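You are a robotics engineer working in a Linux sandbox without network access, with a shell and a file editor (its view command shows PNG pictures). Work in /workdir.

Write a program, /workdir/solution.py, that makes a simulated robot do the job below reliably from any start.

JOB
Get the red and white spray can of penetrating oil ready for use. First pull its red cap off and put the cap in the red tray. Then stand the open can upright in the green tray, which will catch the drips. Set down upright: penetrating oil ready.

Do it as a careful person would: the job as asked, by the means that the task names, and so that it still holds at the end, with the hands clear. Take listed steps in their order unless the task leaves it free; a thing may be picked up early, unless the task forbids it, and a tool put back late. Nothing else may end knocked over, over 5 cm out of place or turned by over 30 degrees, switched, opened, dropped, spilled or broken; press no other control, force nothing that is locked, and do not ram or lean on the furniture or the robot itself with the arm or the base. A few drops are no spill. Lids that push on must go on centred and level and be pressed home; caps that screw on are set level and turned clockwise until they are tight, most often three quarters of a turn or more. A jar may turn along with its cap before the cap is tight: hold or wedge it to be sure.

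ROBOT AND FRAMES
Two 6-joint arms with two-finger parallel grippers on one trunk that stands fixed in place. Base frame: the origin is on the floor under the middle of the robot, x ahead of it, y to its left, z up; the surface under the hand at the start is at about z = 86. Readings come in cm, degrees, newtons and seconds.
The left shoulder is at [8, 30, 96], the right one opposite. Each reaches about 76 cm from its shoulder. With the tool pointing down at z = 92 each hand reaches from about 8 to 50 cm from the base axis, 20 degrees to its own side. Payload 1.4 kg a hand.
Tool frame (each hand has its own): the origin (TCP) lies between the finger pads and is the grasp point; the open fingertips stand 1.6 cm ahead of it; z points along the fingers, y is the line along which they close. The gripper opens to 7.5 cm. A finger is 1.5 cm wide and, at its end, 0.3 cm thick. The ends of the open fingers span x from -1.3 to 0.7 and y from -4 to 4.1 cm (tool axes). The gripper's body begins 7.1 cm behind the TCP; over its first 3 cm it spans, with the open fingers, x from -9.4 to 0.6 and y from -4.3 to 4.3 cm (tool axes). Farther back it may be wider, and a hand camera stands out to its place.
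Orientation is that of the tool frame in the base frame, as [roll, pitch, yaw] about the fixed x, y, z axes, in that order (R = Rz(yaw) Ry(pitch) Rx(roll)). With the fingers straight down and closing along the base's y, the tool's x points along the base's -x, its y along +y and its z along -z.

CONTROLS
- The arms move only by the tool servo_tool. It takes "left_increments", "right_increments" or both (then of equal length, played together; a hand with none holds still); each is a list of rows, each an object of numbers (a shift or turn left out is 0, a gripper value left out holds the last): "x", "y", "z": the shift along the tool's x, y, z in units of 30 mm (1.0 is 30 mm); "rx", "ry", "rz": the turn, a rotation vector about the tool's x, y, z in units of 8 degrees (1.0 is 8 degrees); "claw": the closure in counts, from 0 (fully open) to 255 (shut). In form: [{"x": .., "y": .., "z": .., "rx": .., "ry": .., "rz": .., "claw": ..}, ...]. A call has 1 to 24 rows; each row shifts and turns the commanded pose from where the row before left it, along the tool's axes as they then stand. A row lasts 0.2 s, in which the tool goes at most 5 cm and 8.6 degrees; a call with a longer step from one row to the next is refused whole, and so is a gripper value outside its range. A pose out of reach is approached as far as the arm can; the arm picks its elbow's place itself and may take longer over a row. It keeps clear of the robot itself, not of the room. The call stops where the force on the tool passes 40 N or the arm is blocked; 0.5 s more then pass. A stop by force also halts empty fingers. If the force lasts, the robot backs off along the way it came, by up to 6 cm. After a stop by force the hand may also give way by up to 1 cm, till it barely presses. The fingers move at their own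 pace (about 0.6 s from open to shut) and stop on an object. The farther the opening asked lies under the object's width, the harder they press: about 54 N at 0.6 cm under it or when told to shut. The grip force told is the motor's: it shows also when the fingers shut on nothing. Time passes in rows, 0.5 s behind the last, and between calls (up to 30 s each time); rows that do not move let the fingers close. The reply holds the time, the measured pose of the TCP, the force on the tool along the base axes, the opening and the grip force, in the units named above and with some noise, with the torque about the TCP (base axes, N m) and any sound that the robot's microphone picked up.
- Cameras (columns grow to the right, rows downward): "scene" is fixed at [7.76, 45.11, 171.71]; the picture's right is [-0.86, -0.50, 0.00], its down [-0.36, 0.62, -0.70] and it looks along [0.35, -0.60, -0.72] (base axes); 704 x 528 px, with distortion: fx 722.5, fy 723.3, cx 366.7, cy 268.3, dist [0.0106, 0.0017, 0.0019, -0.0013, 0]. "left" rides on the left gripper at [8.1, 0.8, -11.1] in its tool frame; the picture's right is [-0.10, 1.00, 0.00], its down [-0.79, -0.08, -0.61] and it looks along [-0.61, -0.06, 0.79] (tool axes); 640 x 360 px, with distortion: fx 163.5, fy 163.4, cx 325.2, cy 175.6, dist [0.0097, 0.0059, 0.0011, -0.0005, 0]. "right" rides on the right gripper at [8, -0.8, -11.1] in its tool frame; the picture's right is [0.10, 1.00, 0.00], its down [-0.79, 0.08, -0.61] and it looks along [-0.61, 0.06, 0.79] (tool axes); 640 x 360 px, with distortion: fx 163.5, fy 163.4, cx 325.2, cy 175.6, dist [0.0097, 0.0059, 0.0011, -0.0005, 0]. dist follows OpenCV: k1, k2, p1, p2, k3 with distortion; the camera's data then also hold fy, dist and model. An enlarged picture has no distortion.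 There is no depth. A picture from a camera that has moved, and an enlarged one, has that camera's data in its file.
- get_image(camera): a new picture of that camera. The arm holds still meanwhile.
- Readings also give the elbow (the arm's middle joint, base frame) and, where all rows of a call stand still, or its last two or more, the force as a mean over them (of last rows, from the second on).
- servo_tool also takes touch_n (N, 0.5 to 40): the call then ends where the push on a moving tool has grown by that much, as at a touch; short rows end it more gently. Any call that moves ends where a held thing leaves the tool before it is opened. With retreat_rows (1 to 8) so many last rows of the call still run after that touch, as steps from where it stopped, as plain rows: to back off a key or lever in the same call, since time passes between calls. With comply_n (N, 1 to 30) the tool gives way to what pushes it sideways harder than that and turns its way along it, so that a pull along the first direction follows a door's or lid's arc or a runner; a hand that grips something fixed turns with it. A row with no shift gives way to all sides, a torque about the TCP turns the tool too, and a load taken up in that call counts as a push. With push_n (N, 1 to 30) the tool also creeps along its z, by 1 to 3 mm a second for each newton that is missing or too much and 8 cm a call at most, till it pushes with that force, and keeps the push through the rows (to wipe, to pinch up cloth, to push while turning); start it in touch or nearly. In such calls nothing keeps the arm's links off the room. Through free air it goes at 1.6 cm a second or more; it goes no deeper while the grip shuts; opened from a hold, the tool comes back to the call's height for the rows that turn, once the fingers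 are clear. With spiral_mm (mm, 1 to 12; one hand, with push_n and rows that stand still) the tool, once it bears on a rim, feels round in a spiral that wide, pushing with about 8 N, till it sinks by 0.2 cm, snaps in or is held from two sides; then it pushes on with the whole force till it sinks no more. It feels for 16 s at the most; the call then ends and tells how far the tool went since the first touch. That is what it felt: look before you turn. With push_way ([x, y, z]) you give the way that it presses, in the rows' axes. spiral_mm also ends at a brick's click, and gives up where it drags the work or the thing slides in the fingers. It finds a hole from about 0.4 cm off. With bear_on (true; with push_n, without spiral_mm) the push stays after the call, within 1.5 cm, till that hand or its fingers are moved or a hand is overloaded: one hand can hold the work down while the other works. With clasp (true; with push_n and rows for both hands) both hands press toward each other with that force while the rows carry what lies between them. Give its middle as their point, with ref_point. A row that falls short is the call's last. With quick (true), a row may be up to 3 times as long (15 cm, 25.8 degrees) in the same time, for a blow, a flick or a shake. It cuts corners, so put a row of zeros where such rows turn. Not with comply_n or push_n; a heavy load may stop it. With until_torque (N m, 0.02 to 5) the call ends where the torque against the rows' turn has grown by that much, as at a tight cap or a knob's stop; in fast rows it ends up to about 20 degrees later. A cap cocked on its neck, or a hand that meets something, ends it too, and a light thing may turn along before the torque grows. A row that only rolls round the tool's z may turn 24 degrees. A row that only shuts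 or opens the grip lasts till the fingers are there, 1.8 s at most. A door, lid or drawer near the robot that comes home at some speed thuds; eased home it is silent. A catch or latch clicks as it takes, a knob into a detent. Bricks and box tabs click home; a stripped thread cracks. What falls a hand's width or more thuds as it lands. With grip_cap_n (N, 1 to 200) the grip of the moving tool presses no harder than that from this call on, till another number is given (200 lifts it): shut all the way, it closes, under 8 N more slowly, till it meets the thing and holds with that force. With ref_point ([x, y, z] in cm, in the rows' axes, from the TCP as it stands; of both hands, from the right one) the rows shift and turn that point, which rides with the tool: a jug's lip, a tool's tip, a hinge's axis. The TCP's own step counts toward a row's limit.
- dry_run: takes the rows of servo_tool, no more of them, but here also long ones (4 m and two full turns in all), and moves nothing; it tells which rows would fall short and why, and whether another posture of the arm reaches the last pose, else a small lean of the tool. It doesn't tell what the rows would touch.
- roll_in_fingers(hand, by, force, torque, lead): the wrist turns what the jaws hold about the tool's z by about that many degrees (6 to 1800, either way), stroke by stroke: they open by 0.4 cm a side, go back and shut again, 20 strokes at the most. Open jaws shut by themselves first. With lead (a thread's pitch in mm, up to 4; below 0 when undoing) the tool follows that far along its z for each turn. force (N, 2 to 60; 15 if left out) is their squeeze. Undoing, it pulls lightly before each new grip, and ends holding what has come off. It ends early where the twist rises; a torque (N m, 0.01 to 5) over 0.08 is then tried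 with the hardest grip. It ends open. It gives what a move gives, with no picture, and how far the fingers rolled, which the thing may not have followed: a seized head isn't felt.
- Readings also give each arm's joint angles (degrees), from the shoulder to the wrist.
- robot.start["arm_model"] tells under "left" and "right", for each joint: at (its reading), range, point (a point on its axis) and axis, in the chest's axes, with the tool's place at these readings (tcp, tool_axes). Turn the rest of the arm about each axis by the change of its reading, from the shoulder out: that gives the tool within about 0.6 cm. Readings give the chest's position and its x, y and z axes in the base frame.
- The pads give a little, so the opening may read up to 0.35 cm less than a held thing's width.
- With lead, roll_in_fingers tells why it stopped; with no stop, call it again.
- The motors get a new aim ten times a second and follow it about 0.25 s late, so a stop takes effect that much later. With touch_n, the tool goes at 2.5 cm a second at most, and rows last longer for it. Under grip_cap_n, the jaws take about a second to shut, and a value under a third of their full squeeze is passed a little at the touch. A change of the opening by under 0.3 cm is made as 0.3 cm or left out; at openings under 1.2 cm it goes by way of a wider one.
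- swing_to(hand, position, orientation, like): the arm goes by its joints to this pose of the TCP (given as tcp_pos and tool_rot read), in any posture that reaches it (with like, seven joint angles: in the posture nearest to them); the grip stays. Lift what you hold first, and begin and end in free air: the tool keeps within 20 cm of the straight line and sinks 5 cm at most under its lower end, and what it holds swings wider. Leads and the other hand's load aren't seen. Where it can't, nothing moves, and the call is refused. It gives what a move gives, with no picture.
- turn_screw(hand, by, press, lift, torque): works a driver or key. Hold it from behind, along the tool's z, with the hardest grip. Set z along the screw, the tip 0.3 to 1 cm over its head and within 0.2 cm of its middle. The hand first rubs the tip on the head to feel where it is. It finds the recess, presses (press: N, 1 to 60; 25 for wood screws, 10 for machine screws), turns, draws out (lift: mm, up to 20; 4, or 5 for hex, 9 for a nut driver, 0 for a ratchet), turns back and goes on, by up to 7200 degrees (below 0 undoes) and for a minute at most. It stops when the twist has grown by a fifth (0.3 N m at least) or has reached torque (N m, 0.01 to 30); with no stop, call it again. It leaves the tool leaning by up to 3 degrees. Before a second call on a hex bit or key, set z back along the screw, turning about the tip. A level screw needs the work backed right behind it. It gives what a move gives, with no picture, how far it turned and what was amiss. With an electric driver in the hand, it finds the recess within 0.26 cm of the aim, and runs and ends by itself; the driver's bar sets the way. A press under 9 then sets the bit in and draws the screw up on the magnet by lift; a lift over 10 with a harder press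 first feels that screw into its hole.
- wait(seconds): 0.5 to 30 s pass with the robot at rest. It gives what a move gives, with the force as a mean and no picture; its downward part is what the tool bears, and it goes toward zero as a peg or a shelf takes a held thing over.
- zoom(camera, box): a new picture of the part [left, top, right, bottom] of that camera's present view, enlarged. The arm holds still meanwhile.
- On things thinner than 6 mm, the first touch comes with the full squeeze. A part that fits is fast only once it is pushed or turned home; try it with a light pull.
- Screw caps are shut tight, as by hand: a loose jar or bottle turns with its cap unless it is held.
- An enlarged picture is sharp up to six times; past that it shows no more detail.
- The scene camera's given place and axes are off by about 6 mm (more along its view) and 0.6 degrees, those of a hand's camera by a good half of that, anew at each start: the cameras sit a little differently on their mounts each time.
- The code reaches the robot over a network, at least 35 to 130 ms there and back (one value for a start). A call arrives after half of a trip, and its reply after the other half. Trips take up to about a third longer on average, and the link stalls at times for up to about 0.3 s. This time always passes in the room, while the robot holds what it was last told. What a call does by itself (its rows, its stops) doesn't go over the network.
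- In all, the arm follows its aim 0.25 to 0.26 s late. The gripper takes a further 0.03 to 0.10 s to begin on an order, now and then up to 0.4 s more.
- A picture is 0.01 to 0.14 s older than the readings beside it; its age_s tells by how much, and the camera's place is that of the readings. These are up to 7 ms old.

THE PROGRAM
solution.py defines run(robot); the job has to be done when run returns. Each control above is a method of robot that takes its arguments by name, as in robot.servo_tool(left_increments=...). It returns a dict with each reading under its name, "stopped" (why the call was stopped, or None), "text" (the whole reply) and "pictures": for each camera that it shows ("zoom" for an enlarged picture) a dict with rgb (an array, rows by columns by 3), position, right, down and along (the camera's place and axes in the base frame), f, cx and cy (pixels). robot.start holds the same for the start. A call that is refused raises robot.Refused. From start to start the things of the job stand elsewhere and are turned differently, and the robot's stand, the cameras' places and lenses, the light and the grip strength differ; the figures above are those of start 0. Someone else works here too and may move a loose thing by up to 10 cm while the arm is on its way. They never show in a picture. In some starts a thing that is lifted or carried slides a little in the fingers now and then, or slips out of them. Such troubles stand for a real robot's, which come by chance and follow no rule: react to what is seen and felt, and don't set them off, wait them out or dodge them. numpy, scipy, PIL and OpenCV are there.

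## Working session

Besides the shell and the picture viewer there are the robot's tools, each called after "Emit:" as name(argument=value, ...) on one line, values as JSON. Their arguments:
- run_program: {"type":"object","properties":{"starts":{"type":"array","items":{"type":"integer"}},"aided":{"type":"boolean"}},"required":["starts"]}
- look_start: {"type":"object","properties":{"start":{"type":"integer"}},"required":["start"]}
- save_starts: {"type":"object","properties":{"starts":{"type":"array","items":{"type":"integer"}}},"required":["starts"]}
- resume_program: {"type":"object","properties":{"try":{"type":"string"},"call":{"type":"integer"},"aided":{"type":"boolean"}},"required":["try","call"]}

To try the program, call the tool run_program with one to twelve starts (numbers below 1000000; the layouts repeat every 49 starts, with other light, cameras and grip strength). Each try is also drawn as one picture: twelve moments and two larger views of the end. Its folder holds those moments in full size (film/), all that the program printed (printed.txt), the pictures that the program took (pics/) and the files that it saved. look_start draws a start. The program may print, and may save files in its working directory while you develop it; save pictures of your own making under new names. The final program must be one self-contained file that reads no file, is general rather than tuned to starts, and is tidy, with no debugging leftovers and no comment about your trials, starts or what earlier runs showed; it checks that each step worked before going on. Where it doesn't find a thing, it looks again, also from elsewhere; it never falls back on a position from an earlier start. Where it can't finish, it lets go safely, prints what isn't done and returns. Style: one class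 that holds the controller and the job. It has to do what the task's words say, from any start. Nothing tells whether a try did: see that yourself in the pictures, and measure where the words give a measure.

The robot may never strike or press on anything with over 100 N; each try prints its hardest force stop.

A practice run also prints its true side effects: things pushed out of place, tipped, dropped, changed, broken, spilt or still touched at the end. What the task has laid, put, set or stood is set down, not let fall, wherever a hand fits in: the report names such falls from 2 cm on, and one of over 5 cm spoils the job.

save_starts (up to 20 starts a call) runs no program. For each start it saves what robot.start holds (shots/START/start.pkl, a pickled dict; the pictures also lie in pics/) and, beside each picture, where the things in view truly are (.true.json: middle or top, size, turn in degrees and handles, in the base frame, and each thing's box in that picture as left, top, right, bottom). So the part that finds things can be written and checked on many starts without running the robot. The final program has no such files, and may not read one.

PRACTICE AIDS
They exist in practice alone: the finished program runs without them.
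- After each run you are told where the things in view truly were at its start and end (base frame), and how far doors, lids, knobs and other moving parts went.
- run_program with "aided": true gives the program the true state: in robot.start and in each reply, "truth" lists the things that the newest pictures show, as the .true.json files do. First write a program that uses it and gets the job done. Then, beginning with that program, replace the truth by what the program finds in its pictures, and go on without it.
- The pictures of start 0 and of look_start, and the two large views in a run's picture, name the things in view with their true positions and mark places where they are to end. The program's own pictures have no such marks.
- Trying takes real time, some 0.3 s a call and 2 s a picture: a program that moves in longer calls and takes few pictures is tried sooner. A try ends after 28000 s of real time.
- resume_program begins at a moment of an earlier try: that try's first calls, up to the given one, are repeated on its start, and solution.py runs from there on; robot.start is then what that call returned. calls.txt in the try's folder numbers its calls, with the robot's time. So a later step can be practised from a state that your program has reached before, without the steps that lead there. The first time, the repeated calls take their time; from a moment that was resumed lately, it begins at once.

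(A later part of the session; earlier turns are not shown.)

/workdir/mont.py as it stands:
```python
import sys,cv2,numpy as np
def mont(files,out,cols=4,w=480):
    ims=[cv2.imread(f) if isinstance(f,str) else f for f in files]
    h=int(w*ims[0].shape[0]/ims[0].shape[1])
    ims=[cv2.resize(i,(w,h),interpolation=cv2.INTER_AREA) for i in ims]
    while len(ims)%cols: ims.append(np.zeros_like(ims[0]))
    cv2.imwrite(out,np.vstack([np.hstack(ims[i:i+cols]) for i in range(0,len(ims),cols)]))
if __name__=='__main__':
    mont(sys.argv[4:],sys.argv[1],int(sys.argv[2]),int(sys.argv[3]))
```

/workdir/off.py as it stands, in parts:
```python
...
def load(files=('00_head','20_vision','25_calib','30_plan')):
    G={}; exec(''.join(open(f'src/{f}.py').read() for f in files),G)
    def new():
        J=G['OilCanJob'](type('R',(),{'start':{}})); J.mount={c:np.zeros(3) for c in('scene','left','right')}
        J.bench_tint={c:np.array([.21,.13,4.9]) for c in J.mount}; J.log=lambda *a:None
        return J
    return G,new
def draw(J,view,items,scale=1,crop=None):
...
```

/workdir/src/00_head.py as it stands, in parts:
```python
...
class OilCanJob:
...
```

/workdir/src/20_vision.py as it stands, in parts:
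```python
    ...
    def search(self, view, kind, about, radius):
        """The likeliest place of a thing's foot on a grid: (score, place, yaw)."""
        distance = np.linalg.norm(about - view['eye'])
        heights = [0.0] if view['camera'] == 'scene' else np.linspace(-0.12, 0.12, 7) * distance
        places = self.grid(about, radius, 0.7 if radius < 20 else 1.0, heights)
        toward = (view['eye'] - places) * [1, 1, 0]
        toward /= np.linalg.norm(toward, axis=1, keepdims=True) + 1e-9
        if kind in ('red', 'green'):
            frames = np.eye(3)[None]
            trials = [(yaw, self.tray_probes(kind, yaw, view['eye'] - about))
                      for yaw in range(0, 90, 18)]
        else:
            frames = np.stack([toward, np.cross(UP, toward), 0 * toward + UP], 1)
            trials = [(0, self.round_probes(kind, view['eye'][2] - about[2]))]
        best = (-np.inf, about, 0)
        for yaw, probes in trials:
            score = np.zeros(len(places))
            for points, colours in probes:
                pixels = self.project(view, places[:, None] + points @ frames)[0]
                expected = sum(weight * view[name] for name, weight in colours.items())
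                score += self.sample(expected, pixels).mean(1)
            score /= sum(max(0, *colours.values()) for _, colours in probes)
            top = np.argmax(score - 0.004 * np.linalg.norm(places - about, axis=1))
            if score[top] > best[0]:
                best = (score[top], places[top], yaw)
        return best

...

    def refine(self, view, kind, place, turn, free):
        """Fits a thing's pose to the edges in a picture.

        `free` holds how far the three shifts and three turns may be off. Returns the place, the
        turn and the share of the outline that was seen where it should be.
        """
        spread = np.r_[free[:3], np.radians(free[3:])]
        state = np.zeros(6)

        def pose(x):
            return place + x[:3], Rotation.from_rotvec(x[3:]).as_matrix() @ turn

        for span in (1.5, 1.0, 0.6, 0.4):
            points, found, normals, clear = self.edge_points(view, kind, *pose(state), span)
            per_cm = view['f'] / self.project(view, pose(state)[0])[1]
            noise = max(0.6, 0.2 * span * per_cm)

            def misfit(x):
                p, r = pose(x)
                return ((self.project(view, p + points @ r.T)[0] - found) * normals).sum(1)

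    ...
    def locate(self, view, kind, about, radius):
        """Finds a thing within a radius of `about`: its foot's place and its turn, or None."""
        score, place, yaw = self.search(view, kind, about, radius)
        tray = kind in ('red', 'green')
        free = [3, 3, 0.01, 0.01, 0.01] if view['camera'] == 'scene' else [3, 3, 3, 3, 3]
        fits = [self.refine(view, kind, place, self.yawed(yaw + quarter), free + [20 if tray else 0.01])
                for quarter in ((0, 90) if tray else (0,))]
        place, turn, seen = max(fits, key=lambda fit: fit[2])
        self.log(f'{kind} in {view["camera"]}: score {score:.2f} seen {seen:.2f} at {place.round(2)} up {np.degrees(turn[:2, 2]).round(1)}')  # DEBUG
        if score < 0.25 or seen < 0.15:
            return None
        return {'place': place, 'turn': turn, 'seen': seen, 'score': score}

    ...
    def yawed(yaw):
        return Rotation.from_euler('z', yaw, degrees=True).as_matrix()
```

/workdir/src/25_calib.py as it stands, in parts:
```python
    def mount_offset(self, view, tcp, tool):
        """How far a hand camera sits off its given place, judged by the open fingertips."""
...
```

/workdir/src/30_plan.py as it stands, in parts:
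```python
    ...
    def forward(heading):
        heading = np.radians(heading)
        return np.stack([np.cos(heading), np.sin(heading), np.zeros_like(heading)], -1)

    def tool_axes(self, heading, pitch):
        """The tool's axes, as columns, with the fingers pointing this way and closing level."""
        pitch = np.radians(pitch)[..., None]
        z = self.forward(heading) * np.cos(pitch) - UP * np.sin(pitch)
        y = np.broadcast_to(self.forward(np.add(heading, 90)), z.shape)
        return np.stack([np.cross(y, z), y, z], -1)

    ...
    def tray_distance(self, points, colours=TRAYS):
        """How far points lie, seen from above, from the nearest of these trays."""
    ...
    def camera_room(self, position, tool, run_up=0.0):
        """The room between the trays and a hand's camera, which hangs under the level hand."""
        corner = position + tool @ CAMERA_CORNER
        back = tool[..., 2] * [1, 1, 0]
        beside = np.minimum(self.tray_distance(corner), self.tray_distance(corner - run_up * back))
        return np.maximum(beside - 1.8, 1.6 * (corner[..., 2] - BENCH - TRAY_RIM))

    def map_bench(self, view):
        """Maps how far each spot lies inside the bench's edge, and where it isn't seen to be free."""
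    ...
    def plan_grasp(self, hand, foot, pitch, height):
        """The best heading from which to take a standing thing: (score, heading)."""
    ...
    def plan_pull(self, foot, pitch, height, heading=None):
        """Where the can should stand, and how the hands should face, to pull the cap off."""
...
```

View /workdir/v/a.png

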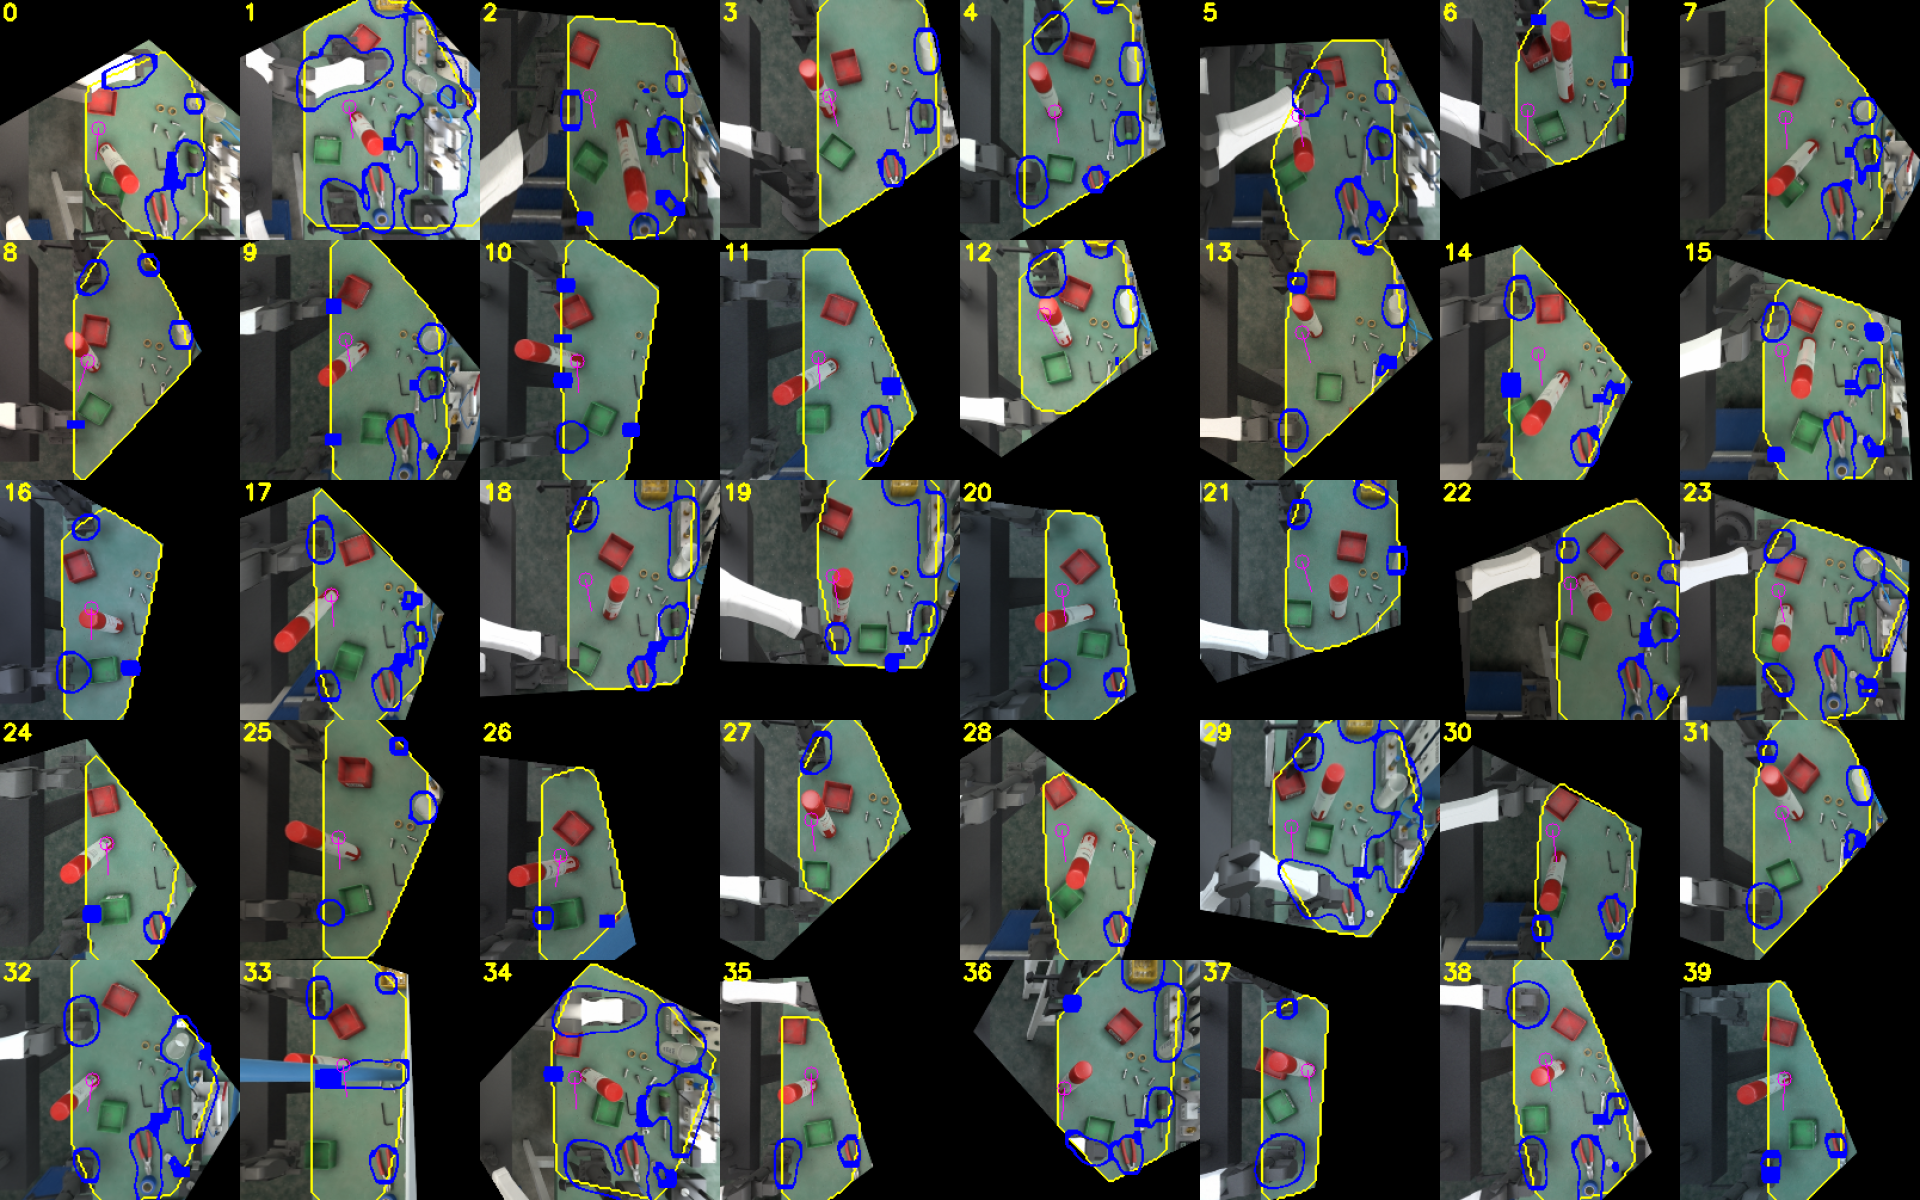

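```bash
cd /workdir && python - <<'E'
s=open('src/20_vision.py').read()
s=s.replace('''    def refine(self, view, kind, place, turn, free):''','''    def refine(self, view, kind, place, turn, free, spans=(1.5, 1.0, 0.6, 0.4)):''')
s=s.replace("for span in (1.5, 1.0, 0.6, 0.4):","for span in spans:")
s=s.replace("tray = kind in ('red', 'green')","tray = kind in TRAYS").replace("if kind in ('red', 'green'):","if kind in TRAYS:")
s=s.replace("""        self.log(f'{kind} in {view["camera"]}: score {score:.2f} seen {seen:.2f} at {place.round(2)} up {np.degrees(turn[:2, 2]).round(1)}')  # DEBUG""",
"""        self.note(view, kind, place, turn, seen, score)  # DEBUG""")
s+='''
    def follow(self, view, kind, thing, shift=0.4, tilt=0.7):
        """Fits a thing again that should be close to where it was; None if it isn't there."""
        free = [shift] * 3 + [tilt, tilt, 4 if kind in TRAYS else 0.01]
        place, turn, seen = self.refine(view, kind, thing['place'], thing['turn'], free,
                                        (0.4 + shift, 0.5, 0.35))
        self.note(view, kind, place, turn, seen, None)  # DEBUG
        return {'place': place, 'turn': turn, 'seen': seen} if seen > 0.15 else None
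'''
open('src/20_vision.py','w').write(s)
E
cat > src/10_motion.py <<'E'
    # ------------------------------------------------------------------ motion

    def pose(self, hand):
        turn = Rotation.from_euler('xyz', self.now[hand + '_tool_rot'], degrees=True)
        return np.array(self.now[hand + '_tcp_pos']), turn.as_matrix()

    def heading(self, hand):
        across = self.pose(hand)[1][:, 1]
        return np.degrees(np.arctan2(-across[0], across[1]))

    def send(self, hand, rows, **options):
        self.now = self.robot.servo_tool(**{hand + '_increments': rows}, **options)
        return not self.now['stopped']

    def move(self, hand, position, tool=None, speed=14.0, **options):
        """Eases the tool along a straight line. False if the robot stopped it on the way.

        The step is taken from the measured pose, so it also makes up for the arm's present sag.
        """
        start, axes = self.pose(hand)
        turn = Rotation.from_matrix(axes.T @ (axes if tool is None else tool)).as_rotvec()
        count = max(np.linalg.norm(position - start) / speed / 0.2, np.degrees(np.linalg.norm(turn)) / 5)
        share = np.linspace(0, 1, int(np.clip(np.ceil(count), 2, 23)) + 1)
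        share -= 0.1 * np.sin(2 * np.pi * share)
        rows = []
        for done, step in zip(share, np.diff(share)):
            shift = (position - start) @ axes @ Rotation.from_rotvec(turn * done).as_matrix()
            values = np.r_[shift / 3, np.degrees(turn) / 8] * step
            rows.append(dict(zip(('x', 'y', 'z', 'rx', 'ry', 'rz'), values.tolist())))
        return self.send(hand, rows + [{'x': 0.0}], **options)

    def go(self, hand, position, tool=None, within=1.5, speed=14.0):
        """Moves through free air until the tool is there."""
        for _ in range(3):
            if not self.move(hand, position, tool, speed):
                return False
            if np.linalg.norm(self.pose(hand)[0] - position) < within:
                return True
        return False

    def shift(self, hand, back=0.0, up=0.0, **options):
        """Moves the hand back and up from where it is."""
        return self.go(hand, self.pose(hand)[0] - back * self.forward(self.heading(hand)) + up * UP, **options)

    def press_down(self, hand, force, rows, **options):
        way = -self.pose(hand)[1][2]
        return self.send(hand, [{'x': 0.0}] * rows, push_n=force, push_way=way.tolist(), **options)

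    def open_hand(self, hand):
        self.send(hand, [{'claw': 0}, {'x': 0.0}, {'x': 0.0}])
        self.held[hand] = None

    def shut_hand(self, hand, force):
        self.send(hand, [{'claw': 255}] + [{'x': 0.0}] * 5, grip_cap_n=force)
        return self.gripping(hand)

    def gripping(self, hand):
        """Whether the fingers are shut on something as wide as the can."""
        return 5.7 < self.now[hand + '_finger_gap'] < 7.0 and self.now[hand + '_grasp_force'] > 8

    def park(self, hand):
        self.go(hand, np.array([26.0, 32.0 * SIDE[hand], 104.0]), self.tool_axes(0.0, 45.0), speed=20)

E
cat > src/40_job.py <<'E'

    # ------------------------------------------------------------------ looking

    def look(self, camera, about=MIDDLE):
        picture = self.robot.get_image(camera=camera)['pictures'][camera]
        return self.make_view(picture, camera, about)

    def calibrate(self, hand):
        """Raises the hand and finds out from its fingertips where its camera really sits."""
        self.shift(hand, up=9)
        for heading, pitch in ((0.0, 15.0), (-25.0, 5.0), (20.0, 0.0)):
            self.go(hand, np.array([36.0, 30.0 * SIDE[hand], 112.0]),
                    self.tool_axes(heading * SIDE[hand], pitch), speed=20)
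            picture = self.robot.zoom(camera=hand, box=[205, 110, 445, 245])['pictures']['zoom']
            offset = self.mount_offset(self.make_view(picture, hand, MIDDLE), *self.pose(hand))
            self.log(f'mount {hand} {offset}')  # DEBUG
            if offset is not None:
                self.mount[hand] = offset
                break
        self.park(hand)

    def survey(self, kinds):
        """Notes where the scene camera shows these things; returns its view."""
        view = self.look('scene')
        for kind in kinds:
            last = self.known.get(kind)
            about = MIDDLE if last is None else np.r_[last['place'][:2], BENCH]
            thing = self.locate(view, kind, about, 45 if last is None else 14)
            if thing and (last is None or thing['score'] > 0.5):
                self.known[kind] = thing
        return view

    def in_hand(self, hand):
        """Where the thing in this hand is now."""
        position, tool = self.pose(hand)
        return {'place': position + tool @ self.held[hand]['place'], 'turn': tool @ self.held[hand]['turn']}

    def note_grip(self, hand, thing):
        position, tool = self.pose(hand)
        self.held[hand] = {'place': (thing['place'] - position) @ tool, 'turn': tool.T @ thing['turn']}

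    # ------------------------------------------------------------------ taking and putting

    def take(self, hand, kind, heading, pitch, height, force):
        """Closes in on a standing thing, looking after each step, and shuts the fingers on it."""
        frame = self.yawed(heading)

        def goal(thing, back, up):
            tool = self.tool_axes(heading, max(pitch, min(pitch + 1.8 * up, 20.0)))
            return (thing['place'] + thing['turn'] @ frame @ [-back - SHORT, 0, height + up],
                    thing['turn'] @ tool)

        thing = self.known[kind]
        self.go(hand, *goal(thing, 13, 5.5), speed=18)
        thing = self.locate(self.look(hand, thing['place']), kind, thing['place'], 14)
        if thing is None:
            return False
        for back, up, tolerance in ((7, 2.8, 1.5), (4, 0.5, 0.6), (2.2, 0, 0.3), (0.9, 0, 0.3), (0, 0, 0.4)):
            for _ in range(3):
                if not self.move(hand, *goal(thing, back, up), speed=6):
                    return False
                view = self.look(hand, thing['place'])
                thing = (self.follow(view, kind, thing) if back < 3
                         else self.locate(view, kind, thing['place'], 3))
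                if thing is None:
                    return False
                error = (goal(thing, back, up)[0] - self.pose(hand)[0]) @ frame
                self.log(f'stage {back} error {error}')  # DEBUG
                if (np.abs(error) < tolerance + np.array([back / 3, 0, back / 4])).all():
                    break
        if not self.shut_hand(hand, force):
            return False
        self.note_grip(hand, thing)
        self.held[hand]['place'][1] = self.held[hand]['turn'][1, 2] * -height
        return True

    def hold_at(self, hand, foot, heading, up=UP):
        """The tool's pose that has the held thing upright with its foot at this place."""
        held = self.held[hand]
        pitch = np.degrees(np.arcsin(-held['turn'][2, 2]))
        tool = self.tool_axes(heading, pitch)
        tool = Rotation.align_vectors([up], [tool @ held['turn'][:, 2]])[0].as_matrix() @ tool
        return foot - tool @ held['place'], tool

    def set_down(self, hand, foot, heading, up):
        """Lowers the held thing till it stands; False if it meets something on the way."""
        self.move(hand, *self.hold_at(hand, foot + 0.3 * UP, heading, up), speed=5)
        self.press_down(hand, 4, 8)
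        self.log(f'set down error {self.in_hand(hand)["place"] - foot}')  # DEBUG
        return self.gripping(hand) and self.in_hand(hand)['place'][2] < foot[2] + 1.4

    def carry_can(self, foot, heading):
        """Carries the can to hover over a place, as low as the trays on the way allow."""
        start = self.in_hand('right')
        share = np.linspace(0, 1, 20)
        path = start['place'] + share[:, None] * (foot - start['place'])
        pitch = np.degrees(np.arcsin(-self.held['right']['turn'][2, 2]))
        tools = self.tool_axes(self.heading('right') + share * (heading - self.heading('right')), pitch)
        room = min((self.tray_distance(path) - RADIUS).min(),
                   self.camera_room(path - tools @ self.held['right']['place'] + UP, tools).min())
        lift = 1.5 if room > 2.0 else TRAY_RIM + 1.5
        self.shift('right', up=lift, within=0.6, speed=6)
        self.go('right', *self.hold_at('right', foot + lift * UP, heading, start['turn'][:, 2]), speed=10)
        return self.gripping('right')

    def plan_put(self, hand, colour, pitch, height):
        """The heading from which a hand puts its load into a tray."""
        headings = -SIDE[hand] * np.arange(-50.0, 126.0, 5.0)
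        tool, ahead = self.tool_axes(headings, pitch), self.forward(headings)
        grip = self.known[colour]['place'] + UP * (height + TRAY_FLOOR)
        slack = np.min([self.slack(hand, grip - back * ahead + up * UP, tool)
                        for back, up in ((0, 0), (0, 5), (7, 5))], 0)
        score = np.minimum(np.minimum(slack / 25, self.camera_room(grip, tool, 2.0) / 3.5), 1)
        if hand == 'left':
            beside = self.known['can']['place'] - grip
            nearest = np.clip(ahead @ beside, -30, -4)[:, None] * ahead
            score = np.minimum(score, (np.linalg.norm((beside - nearest)[:, :2], axis=1) - 10) / 3.5)
        score -= 0.002 * np.abs(headings - self.heading(hand))
        self.log(f'put {hand} {score.max():.2f} at {headings[np.argmax(score)]}')  # DEBUG
        return headings[np.argmax(score)]

    # ------------------------------------------------------------------ the job

    def hold_can_down(self):
        """Takes the can with the right hand and stands it where both hands reach it well."""
        self.map_bench(self.survey(('can', *TRAYS)))
        foot = self.known['can']['place']
        options = []
        for pitch, height in CAN_GRIPS:
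            plan = self.plan_pull(foot, pitch, height)
            headings, scores = self.plan_grasp('right', foot, pitch, height)
            turn = np.abs(headings - plan['right'])
            scores = scores - 0.003 * turn + 0.3 * (plan['stay'] & (turn < 3))
            total = min(plan['score'], scores.max()) + 0.1 * scores.max() - 0.04 * pitch
            options.append((total, pitch, height, headings[np.argmax(scores)], plan))
        _, pitch, height, heading, plan = max(options, key=lambda option: option[0])
        self.log(f'plan {pitch} {height} pick {heading} {plan}')  # DEBUG
        if not self.take('right', 'can', heading, pitch, height, 200):
            return None
        if not plan['stay'] or abs(heading - plan['right']) > 3:
            can = self.in_hand('right')
            spot = can['place'] + (plan['spot'] - foot)
            if not (self.carry_can(spot, plan['right'])
                    and self.set_down('right', spot, plan['right'], can['turn'][:, 2])):
                return None
        self.known['can'] = {'place': self.in_hand('right')['place'], 'turn': np.eye(3)}
        return plan

    def pull_cap(self, plan):
        self.press_down('right', 12, 8, bear_on=True)
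        self.press_down('right', 24, 12, bear_on=True)
        if not self.take('left', 'can', plan['left'], plan['left pitch'], SEAM + CAP_GRIP, 35):
            return False
        can = self.in_hand('left')
        up = can['turn'][:, 2]
        self.note_grip('left', {'place': can['place'] + SEAM * up, 'turn': can['turn']})
        start, tool = self.pose('left')
        for _ in range(4):
            self.move('left', start + 5 * up, tool, speed=2.5)
            if (self.pose('left')[0] - start) @ up > 4.3:
                break
        self.move('right', self.pose('right')[0] + 0.1 * UP)
        self.follow(self.look('right'), 'open can', self.in_hand('right'))
        cap = self.follow(self.look('left'), 'cap', self.in_hand('left'), 0.5, 4)
        if cap is None or not self.gripping('left'):
            return False
        self.note_grip('left', cap)
        self.left_up = up
        return True

    def stow_cap(self):
        self.survey(TRAYS)
        pitch = np.degrees(np.arcsin(-self.held['left']['turn'][2, 2]))
        heading = self.plan_put('left', 'red', pitch, CAP_GRIP)
        up = self.left_up
        tray = self.known['red']
        self.shift('left', back=9)
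        self.go('left', *self.hold_at('left', tray['place'] + 7 * UP, heading, up))
        tray = self.locate(self.look('left', tray['place']), 'red', tray['place'], 14)
        if tray is None:
            return False
        for height in (4.5, 3.7):
            self.move('left', *self.hold_at('left', tray['place'] + height * UP, heading, up), speed=6)
            tray = self.follow(self.look('left', tray['place']), 'red', tray, 0.7, 2) or tray
        if not self.set_down('left', tray['place'] + TRAY_FLOOR * UP, heading, up):
            return False
        self.open_hand('left')
        self.shift('left', back=5, up=6, speed=6)
        self.look('left')
        self.park('left')
        return True

    def stand_can(self):
        self.survey(TRAYS)
        pitch = np.degrees(np.arcsin(-self.held['right']['turn'][2, 2]))
        heading = self.plan_put('right', 'green', pitch, 8.3)
        can = self.in_hand('right')
        up = can['turn'][:, 2]
        tray = {'place': np.r_[self.known['green']['place'][:2], can['place'][2]]}
        if not self.carry_can(tray['place'] - 5.5 * self.forward(heading), heading):
            return False
        tray = self.locate(self.look('right', tray['place']), 'green', tray['place'], 5) or tray
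        self.look('scene')
        for back in (3, 0):
            self.move('right', *self.hold_at('right', tray['place'] + 4.2 * UP - back * self.forward(heading), heading, up), speed=6)
            view = self.look('right', tray['place'])
            if 'turn' in tray:
                self.follow(view, 'green', tray, 0.7, 2)
        self.look('scene')
        if not self.set_down('right', tray['place'] + TRAY_FLOOR * UP, heading, up):
            return False
        self.open_hand('right')
        self.shift('right', back=4, up=1.5, speed=4)
        self.shift('right', back=7, up=4, speed=8)
        self.look('right')
        self.park('right')
        self.look('scene')
        return True

    def run(self):
        for hand in SIDE:
            self.calibrate(hand)
        plan = self.hold_can_down()
        print('done' if plan and self.pull_cap(plan) and self.stow_cap() and self.stand_can() else 'FAILED')


def run(robot):
    OilCanJob(robot).run()
E
cat > src/90_dev.py <<'E'


import pickle, traceback
np.set_printoptions(precision=2, suppress=True, linewidth=200)


class Dev(OilCanJob):
    def __init__(self, robot):
        super().__init__(robot)
        self.pics, self.lines = [], []
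        self.calls = 0

    def log(self, text):
        self.lines.append(f'{self.now["time"]:6.1f} {text}')

    def note(self, view, kind, place, turn, seen, score):
        entry = self.pics[view['index']]
        entry['fits'].append((kind, {'place': place, 'turn': turn, 'seen': seen, 'score': score}))
        name = {'can': 'penetrating oil can', 'open can': 'penetrating oil can', 'cap': 'lid', 'red': 'red reject tray', 'green': 'green pass tray'}[kind]
        true = [t for t in entry['truth'] or [] if t['name'] == name]
        err = place - (np.array(true[0]['centre']) - [0, 0, true[0]['size'][2] / 2]) if true else ''
        self.log(f'  #{view["index"]} {view["camera"]} {kind} {place} up {np.degrees(turn[:2, 2]).round(1)} seen {seen:.2f} score {score if score is None else round(score, 2)} err {err}')

    def make_view(self, picture, camera, about):
        view = super().make_view(picture, camera, about)
        view['index'] = len(self.pics)
        self.pics.append(dict(pic=picture, cam=camera, tag=f'{self.now["time"]:.0f}s', truth=self.robot.truth, mount=self.mount[camera], about=about, fits=[],
                              held=dict(self.held), read={k: v for k, v in self.now.items() if k not in ('pictures', 'truth')}))
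        return view

    def send(self, hand, rows, **options):
        result = super().send(hand, rows, **options)
        L = self.now
        extra = [l for l in L['text'].split('\n') if l and not l.startswith(('time', 'left_', 'right_', 'chest', 'left joints', 'right joints'))]
        p, R = self.pose(hand)
        aim = getattr(self, 'wanted', None); self.wanted = None
        self.log(f'c{self.robot.count} {hand[0]} {p} h{self.heading(hand):.0f} p{-np.degrees(np.arcsin(R[2, 2])):.0f} ' + (f'e{p - aim} ' if aim is not None else '')
                 + f'F{np.array(L[hand + "_contact_force"]).round(0)} gap {L[hand + "_finger_gap"]} g{L[hand + "_grasp_force"]:.0f} {options.get("push_n", "")} {str(extra)[:260] if extra else ""}')
        return result

    def move(self, hand, position, *a, **k):
        self.wanted = position
        return super().move(hand, position, *a, **k)


class Spy:
    def __init__(self, robot):
        self.inner, self.truth, self.count = robot, None, 0

    def __getattr__(self, name):
        value = getattr(self.inner, name)
        if name in ('start', 'Refused'):
            return value

        def call(**k):
            reply = value(**k)
            self.count += 1
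            self.truth = reply.get('truth')
            return reply
        return call


def run(robot):
    job = Dev(Spy(robot))
    try:
        job.run()
    except Exception:
        traceback.print_exc(); print(traceback.format_exc()[-600:])
    pickle.dump(job.pics, open('log.pkl', 'wb'))
    open('log.txt', 'w').write('\n'.join(job.lines) + '\n')
E
cat > build.sh <<'E'
#!/bin/bash
cd /workdir
if [ "$1" = final ]; then cat src/[0-8]*.py | grep -v '# DEBUG' > solution.py; else cat src/[0-9]*.py > solution.py; fi
python -c "import solution" && wc -l solution.py
E
chmod +x build.sh && ./build.sh
```

```text
803 solution.py
```

Emit:
run_program(starts=[10], aided=true)

```text
start 10: the program ran to its end; ended at 109 s after 82 calls; force stops 0; side effects: none; picture: runs/008_start10/film.png
truly, at the start (base frame, cm): penetrating oil can middle [45.2, 0.3, 94.1], turned 146.0 degrees; reject tray top [45.2, 20.1, 86.4], turned -154.0 degrees; good tray top [55.7, -23.3, 86.4], turned -114.0 degrees; red reject tray middle [45.2, 20.1, 87.5], turned -154.0 degrees; green pass tray middle [55.7, -23.3, 87.5], turned -114.0 degrees; pliers middle [70.3, -33.2, 86.8], turned -80.0 degrees; lid middle [45.2, 0.3, 101.3], turned 146.0 degrees; hex key middle [71.0, -10.0, 86.2], turned -82.0 degrees; insulating tape middle [72.0, -46.0, 86.9], turned -90.0 degrees; scorched ring middle [71.0, 11.0, 86.3], turned -90.0 degrees; yellow clip tray middle [75.0, 47.0, 87.5], turned -90.0 degrees; socket screw middle [68.5, 2.9, 86.5], turned -102.0 degrees; spanner middle [77.0, -14.0, 86.4], turned -94.0 degrees; steel setting disc middle [80.0, -35.0, 86.5], turned -90.0 degrees; scorched ring middle [76.0, 9.8, 86.3], turned -90.0 degrees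; spring clip middle [78.6, 49.7, 86.6], turned -88.0 degrees
truly, at the end (base frame, cm): penetrating oil can middle [56.3, -24.7, 94.5], turned 111.0 degrees; reject tray top [45.4, 19.9, 86.4], turned -154.0 degrees; good tray top [55.8, -23.2, 86.4], turned -115.0 degrees; lid middle [45.2, 20.3, 88.7], turned -180.0 degrees; red reject tray middle [45.4, 19.9, 87.5], turned -154.0 degrees; green pass tray middle [55.8, -23.2, 87.5], turned -115.0 degrees
truly, parts that move: throttle knob turns from -90 (shut) to 90 (open) degrees: 90 at the start, 90 to 90 on the way, 90 at the end; gauge plunger slides from 0 (shut) to 40 (open) mm: -0 at the start, -0 to -0 on the way, -0 at the end
done
```

```bash
cd /workdir && wc -l src/*; cat runs/008_start10/log.txt | cut -c1-200
```

```text
   39 src/00_head.py
   63 src/10_motion.py
  269 src/20_vision.py
   26 src/25_calib.py
  108 src/30_plan.py
  228 src/40_job.py
   70 src/90_dev.py
  803 total
   1.6 c1 l [39.82 30.39 97.24] h-0 p90 e[-0.06  0.07 -0.46] F[-1.  0. -3.] gap 7.5 g0  
   5.6 c2 l [ 35.82  29.93 112.4 ] h-0 p15 e[-0.18 -0.07  0.4 ] F[0. 1. 2.] gap 7.5 g0  
   5.6 mount left [0.14 0.07 0.2 ]
   8.0 c4 l [ 26.27  31.84 104.04] h0 p44 e[ 0.27 -0.16  0.04] F[-1.  2.  1.] gap 7.5 g0  
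   9.6 c5 r [ 39.72 -29.76  96.96] h0 p89 e[-0.16  0.02 -0.59] F[-3.  1. -3.] gap 7.5 g0  
  13.6 c6 r [ 35.83 -29.99 112.34] h0 p15 e[-0.17  0.01  0.34] F[ 1. -0.  2.] gap 7.5 g0  
  13.6 mount right [0.04 0.15 0.03]
  15.9 c8 r [ 26.26 -32.04 103.97] h-0 p44 e[ 0.26 -0.04 -0.03] F[ 0.  2. -0.] gap 7.5 g0  
  15.9   #2 scene can [44.38 -0.48 86.  ] up [-0.  0.] seen 0.87 score 0.99 err [-0.82 -0.78  0.  ]
  15.9   #2 scene red [44.43 19.4  86.  ] up [-0.  0.] seen 0.88 score 1.0 err [-0.77 -0.7  -0.  ]
  15.9   #2 scene green [ 54.82 -24.43  86.  ] up [0. 0.] seen 0.99 score 1.0 err [-0.88 -1.13 -0.  ]
  15.9 plan 9.0 8.3 pick 80.0 {'score': np.float64(1.0), 'spot': array([44.38, -0.48, 86.  ]), 'stay': np.True_, 'right': np.float64(93.0), 'left': np.float64(-87.0), 'left pitch': 35}
  20.6 c10 r [ 41.74 -13.9   99.63] h80 p19 e[-0.3  -0.12 -0.17] F[-4.  1. -3.] gap 7.5 g0  
  20.6   #3 right can [44.38  0.54 86.62] up [ 2.9 -0.4] seen 0.69 score 0.89 err [-0.82  0.24  0.62]
  23.0 c12 r [43.7  -6.77 98.25] h81 p14 e[0.06 0.15 0.54] F[-1. -0.  3.] gap 7.5 g0  
  23.0   #4 right can [44.03  0.47 86.72] up [ 3.8 -0.3] seen 0.73 score 0.84 err [-1.17  0.17  0.72]
  23.0 stage 7 error [-0.25  0.2  -0.41]
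  24.7 c14 r [43.85 -4.08 95.55] h80 p10 e[ 0.02 -0.07  0.02] F[-2. -0. -0.] gap 7.5 g0  
  24.7   #5 right can [44.68  0.07 86.73] up [0.7 0.9] seen 0.47 score 0.71 err [-0.52 -0.23  0.73]
  24.7 stage 4 error [-0.12 -0.17  0.06]
  26.0 c16 r [44.01 -2.47 94.74] h80 p10 e[-0.29 -0.01 -0.33] F[ 0. -1.  1.] gap 7.5 g0  
  26.0   #6 right can [44.54  0.05 86.71] up [0.7 0.9] seen 0.37 score None err [-0.66 -0.25  0.71]
  26.0 stage 2.2 error [ 0.02 -0.16  0.32]
  27.3 c18 r [44.27 -1.33 94.91] h80 p10 e[-0.12 -0.13 -0.12] F[-3. -3.  1.] gap 7.5 g0  
  27.3   #7 right can [44.52  0.01 86.74] up [0.7 0.9] seen 0.30 score None err [-0.68 -0.29  0.74]
  27.3 stage 0.9 error [ 0.11 -0.08  0.16]
  28.6 c20 r [44.56 -0.28 95.05] h80 p10 e[ 0.03  0.07 -0.  ] F[-4. -2.  1.] gap 7.5 g0  
  28.6   #8 right can [44.71 -0.03 86.78] up [0.7 0.9] seen 0.20 score None err [-0.49 -0.33  0.78]
  28.6 stage 0 error [-0.09 -0.17  0.03]
  30.8 c22 r [44.61 -0.25 95.1 ] h80 p10 F[-4. -2. -0.] gap 6.62 g55  
  32.0 c23 r [44.57 -0.27 95.24] h80 p11 e[-0.04 -0.02 -1.36] F[-1. -0. -4.] gap 6.58 g52  
  33.2 c24 r [44.25 -0.51 95.45] h80 p12 e[-0.36 -0.26 -1.15] F[-1. -1. -6.] gap 6.58 g52  
  34.4 c25 r [44.52 -0.38 96.11] h79 p13 e[-0.09 -0.13 -0.49] F[ 0.  1. -5.] gap 6.58 g52  
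  35.8 c26 r [44.9   0.04 97.97] h92 p9 e[0.21 0.29 1.37] F[-6. -1. -3.] gap 6.58 g51  
  37.1 c27 r [44.9  -0.22 95.64] h93 p10 e[0.21 0.03 0.24] F[-2. -2. -3.] gap 6.58 g51  
  39.3 c28 r [45.23 -0.03 95.22] h94 p9 F[3. 1. 1.] gap 6.58 g52 4 
  39.3 set down error [0.78 0.33 0.12]
  41.5 c29 r [44.89  0.28 95.05] h96 p7 F[-2. -1.  6.] gap 6.55 g50 12 
  44.5 c30 r [45.28  0.45 94.84] h96 p5 F[-8. -4. 22.] gap 6.53 g49 24 
  48.9 c31 l [ 44.46  14.12 108.11] h-86 p35 e[-0.19  0.32 -0.19] F[-5. -0. -3.] gap 7.5 g0  
  48.9   #9 left can [47.13  0.8  87.03] up [-7.5  0.6] seen 0.84 score 0.77 err [ 1.43 -0.5   0.73]
  51.1 c33 l [ 44.27   8.29 105.06] h-88 p33 e[-0.04 -0.21 -0.37] F[1. 0. 0.] gap 7.5 g0  
  51.1   #10 left can [46.96  0.53 87.21] up [-7.5  0.6] seen 0.77 score 0.77 err [ 1.26 -0.77  0.91]
  51.1 stage 7 error [ 0.06 -0.14  0.56]
  52.6 c35 l [ 44.52   5.29 104.03] h-87 p33 e[-0.06  0.09  0.64] F[2. 0. 1.] gap 7.5 g0  
  52.6   #11 left can [44.72 -0.8  86.89] up [-0.3  1.2] seen 0.32 score 0.69 err [-0.98 -2.1   0.59]
  52.6 stage 4 error [ 1.23 -0.18 -0.84]
  54.2 c37 l [ 44.68   2.46 102.56] h-86 p34 e[ 0.18  0.22 -0.17] F[-4.  2. -1.] gap 7.5 g0  
  54.2   #12 left can [44.78 -0.74 86.98] up [-0.1  1.3] seen 0.33 score None err [-1.02 -2.04  0.68]
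  54.2 stage 2.2 error [ 0.14 -0.08  0.26]
  55.5 c39 l [ 44.45   1.04 102.74] h-87 p34 e[-0.22  0.03 -0.11] F[-4.  3. -2.] gap 7.5 g0  
  55.5   #13 left can [44.84 -0.56 86.95] up [-0.2  1.4] seen 0.29 score None err [-0.96 -1.86  0.65]
  55.5 stage 0.9 error [-0.18  0.28  0.07]
  56.8 c41 l [ 44.77   0.29 102.97] h-87 p33 e[ 0.   -0.05  0.14] F[-3.  2. -1.] gap 7.5 g0  
  56.8   #14 left can [44.85 -0.42 86.95] up [-0.3  1.6] seen 0.28 score None err [-0.95 -1.72  0.65]
  56.8 stage 0 error [-0.23 -0.01 -0.14]
  59.1 c43 l [ 44.78   0.23 102.95] h-87 p33 F[2. 0. 2.] gap 6.65 g32  
  62.1 c44 l [ 44.86   0.3  108.04] h-87 p33 e[ 0.1  -0.07  0.09] F[-6.  1. -3.] gap 6.62 g30  ['heard: pop']
  63.3 c45 r [45.4   0.47 94.85] h96 p5 e[ 0.    0.03 -0.07] F[-10.  -5.  21.] gap 6.53 g49  
  63.3   #15 right open can [45.63  1.24 86.67] up [-2.6 -3.6] seen 0.52 score None err [-0.17 -0.06  0.37]
  63.3   #16 left cap [ 45.19   0.53 105.07] up [-6.6  3.5] seen 0.87 score None err [ 0.09 -0.67  0.77]
  63.3   #17 scene red [44.44 19.39 86.  ] up [-0.  0.] seen 0.90 score 1.0 err [-0.76 -0.71 -0.  ]
  63.3   #17 scene green [ 54.81 -24.43  86.  ] up [0. 0.] seen 0.99 score 0.99 err [-0.89 -1.13  0.  ]
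  63.3 put left 0.98 at -75.0
  65.3 c49 l [ 44.77   9.04 107.56] h-87 p34 e[ 0.35 -0.24 -0.48] F[ 4. -2.  1.] gap 6.62 g30  
  67.4 c50 l [44.26 18.94 96.37] h-75 p36 e[-0.27 -0.12  0.4 ] F[ 0. -1.  1.] gap 6.62 g31  
  67.4   #18 left red [45.65 19.94 86.33] up [-1.8 -0.3] seen 0.68 score 0.9 err [ 0.45 -0.16  0.33]
  69.0 c52 l [45.63 19.67 93.67] h-75 p35 e[-0.11  0.06 -0.13] F[-2. -0. -0.] gap 6.62 g31  
  69.0   #19 left red [45.53 19.94 86.27] up [-1.9 -0.5] seen 0.70 score None err [ 0.33 -0.16  0.27]
  70.3 c54 l [45.89 19.64 93.33] h-75 p35 e[0.28 0.03 0.39] F[-1.  0.  1.] gap 6.62 g30  
  70.3   #20 left red [45.47 19.9  86.3 ] up [-1.9 -0.4] seen 0.74 score None err [ 0.27 -0.2   0.3 ]
  72.1 c56 l [45.65 19.6  89.98] h-75 p35 e[0.1  0.03 0.01] F[0. 0. 2.] gap 6.62 g31  
  74.2 c57 l [45.94 19.48 89.63] h-75 p34 F[-1.  0.  4.] gap 6.62 g30 4 
  74.2 set down error [ 0.45 -0.15 -0.05]
  76.0 c58 l [45.94 19.44 89.75] h-75 p34 F[ 1.  0. -0.] gap 7.5 g0  
  78.3 c59 l [44.26 24.38 93.52] h-75 p35 e[-0.42  0.1  -2.23] F[ 1. -0. -2.] gap 7.5 g0  
  79.6 c60 l [44.74 24.33 95.87] h-75 p35 e[0.06 0.05 0.12] F[ 2.  0. -2.] gap 7.5 g0  
  83.7 c62 l [ 26.09  31.96 104.23] h0 p45 e[ 0.09 -0.04  0.23] F[ 1.  2. -3.] gap 7.5 g0  
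  83.7   #22 scene red [44.63 19.23 86.  ] up [-0. -0.] seen 0.86 score 1.0 err [-0.77 -0.67 -0.  ]
  83.7   #22 scene green [ 54.81 -24.44  86.  ] up [0. 0.] seen 0.98 score 1.0 err [-0.89 -1.14  0.  ]
  83.7 put right 0.91 at 50.0
  85.5 c64 r [45.15  0.52 95.22] h97 p6 e[-0.26  0.05 -4.13] F[0. 1. 3.] gap 6.53 g49  
  87.1 c65 r [45.29  0.2  95.41] h94 p9 e[-0.12 -0.27 -3.94] F[-0.  1. -5.] gap 6.53 g49  
  88.7 c66 r [45.34  0.22 98.97] h94 p10 e[-0.07 -0.25 -0.38] F[-4. -0. -6.] gap 6.53 g49  
  92.7 c67 r [ 50.99 -28.81 100.01] h51 p2 e[0.36 0.66 0.67] F[-3.  1. -2.] gap 6.53 g49  
  92.7   #23 right green [ 54.81 -24.44  85.13] up [0. 0.] seen 0.00 score 0.0 err [-0.89 -1.14 -0.87]
  94.2 c70 r [ 52.15 -27.77  98.78] h49 p4 e[-0.09 -0.21 -0.26] F[-4.  1. -2.] gap 6.53 g49  
  95.7 c72 r [ 54.13 -25.37  98.97] h50 p4 e[-0.04 -0.11 -0.07] F[-4. -0. -3.] gap 6.53 g49  
  97.5 c75 r [ 54.65 -25.26  95.92] h50 p4 e[ 0.48 -0.    0.38] F[ 1.  0. -2.] gap 6.53 g49  
  99.7 c76 r [ 54.8  -25.3   95.68] h50 p3 F[-4.  1.  4.] gap 6.53 g49 4 
  99.7 set down error [ 0.77 -0.03  0.45]
 101.5 c77 r [ 54.82 -25.41  95.68] h50 p3 F[-1.  0. -0.] gap 7.5 g0  ["right hand out of reach, approached as far as the arm can: row 1 (row 1: the arm can't take that pose from this posture; short b
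 103.5 c78 r [ 52.81 -28.22  97.27] h49 p3 e[0.59 0.23 0.09] F[ 4. -1. -1.] gap 7.5 g0  
 105.5 c79 r [ 48.18 -33.58 101.25] h49 p4 e[-0.07 -0.05 -0.02] F[ 3. -1. -1.] gap 7.5 g0  
 109.0 c81 r [ 25.85 -32.11 104.08] h1 p45 e[-0.15 -0.11  0.08] F[ 1. -2.  0.] gap 7.5 g0  
```

View /workdir/runs/008_start10/film.png

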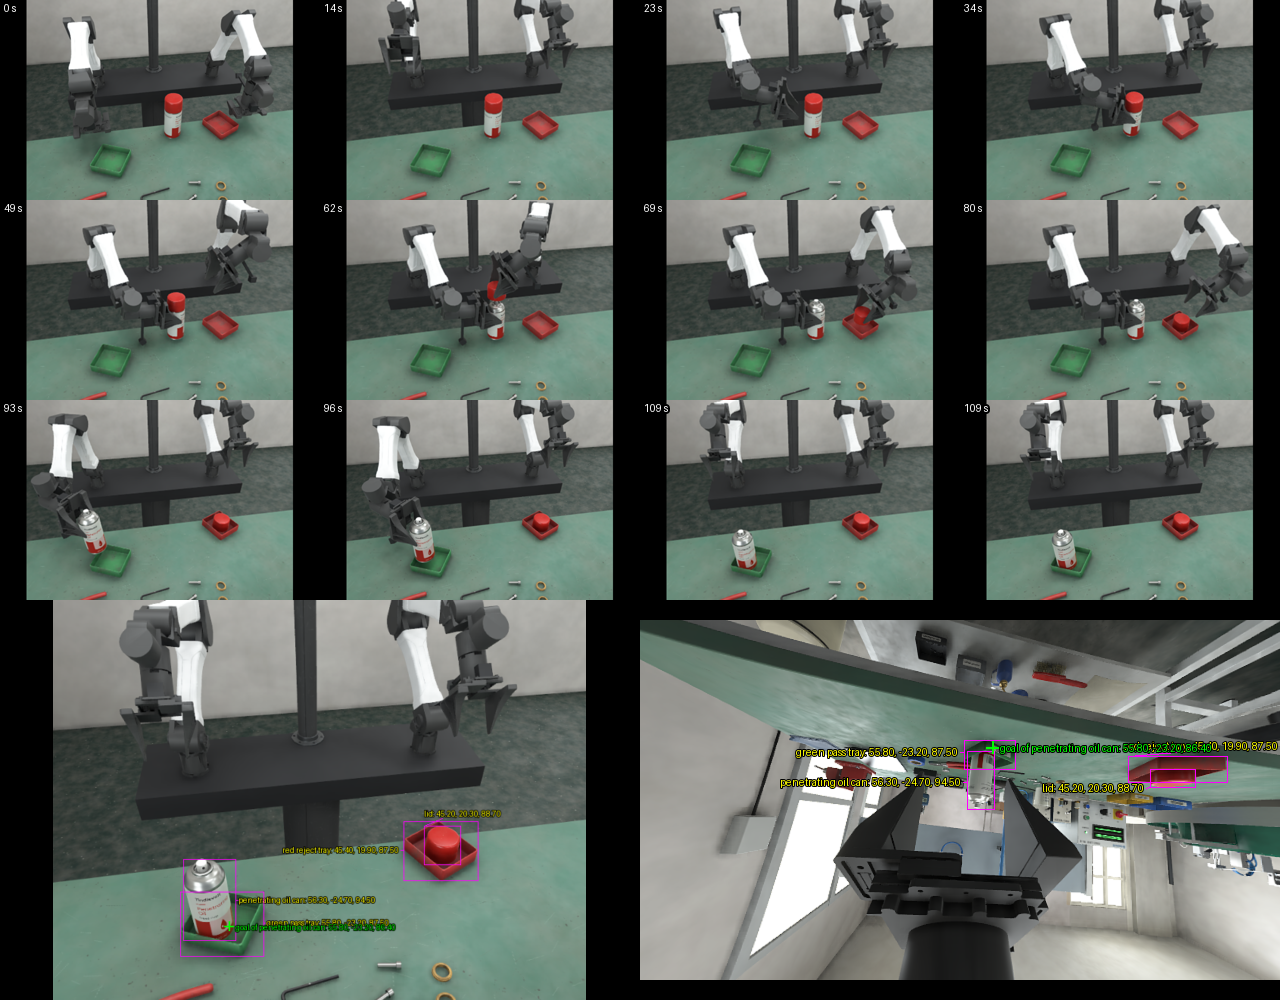

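```bash
cd /workdir && cat > fv.py <<'E'
# fv.py RUN cols idx... : logged pictures with their fits
from off import *
import sys
from mont import mont
G,new=load(); run=sys.argv[1]; L=pickle.load(open(f'runs/{run}/log.pkl','rb')); cols=int(sys.argv[2]); ims=[]
for i in map(int,sys.argv[3:]):
    e=L[i]; J=new(); J.mount[e['cam']]=e['mount']; v=J.make_view(e['pic'],e['cam'],e['about'])
    im=draw(J,v,e['fits'],2)
    im=im[:560,260:1020] if e['cam']!='scene' else cv2.resize(im,(760,560),interpolation=cv2.INTER_AREA)
    im=im.copy(); cv2.putText(im,f"{i} {e['cam']} {e['tag']}",(5,550),0,.8,(0,255,255),2); ims.append(im)
mont(ims,'v/a.png',cols,min(760,1900//cols))
E
sed -i "s/J.log=lambda \*a:None/J.log=J.note=lambda *a:None/" off.py
python fv.py 008_start10 3 4 5 11 16 20 21 23 26 28
```

```text
(no output)
```

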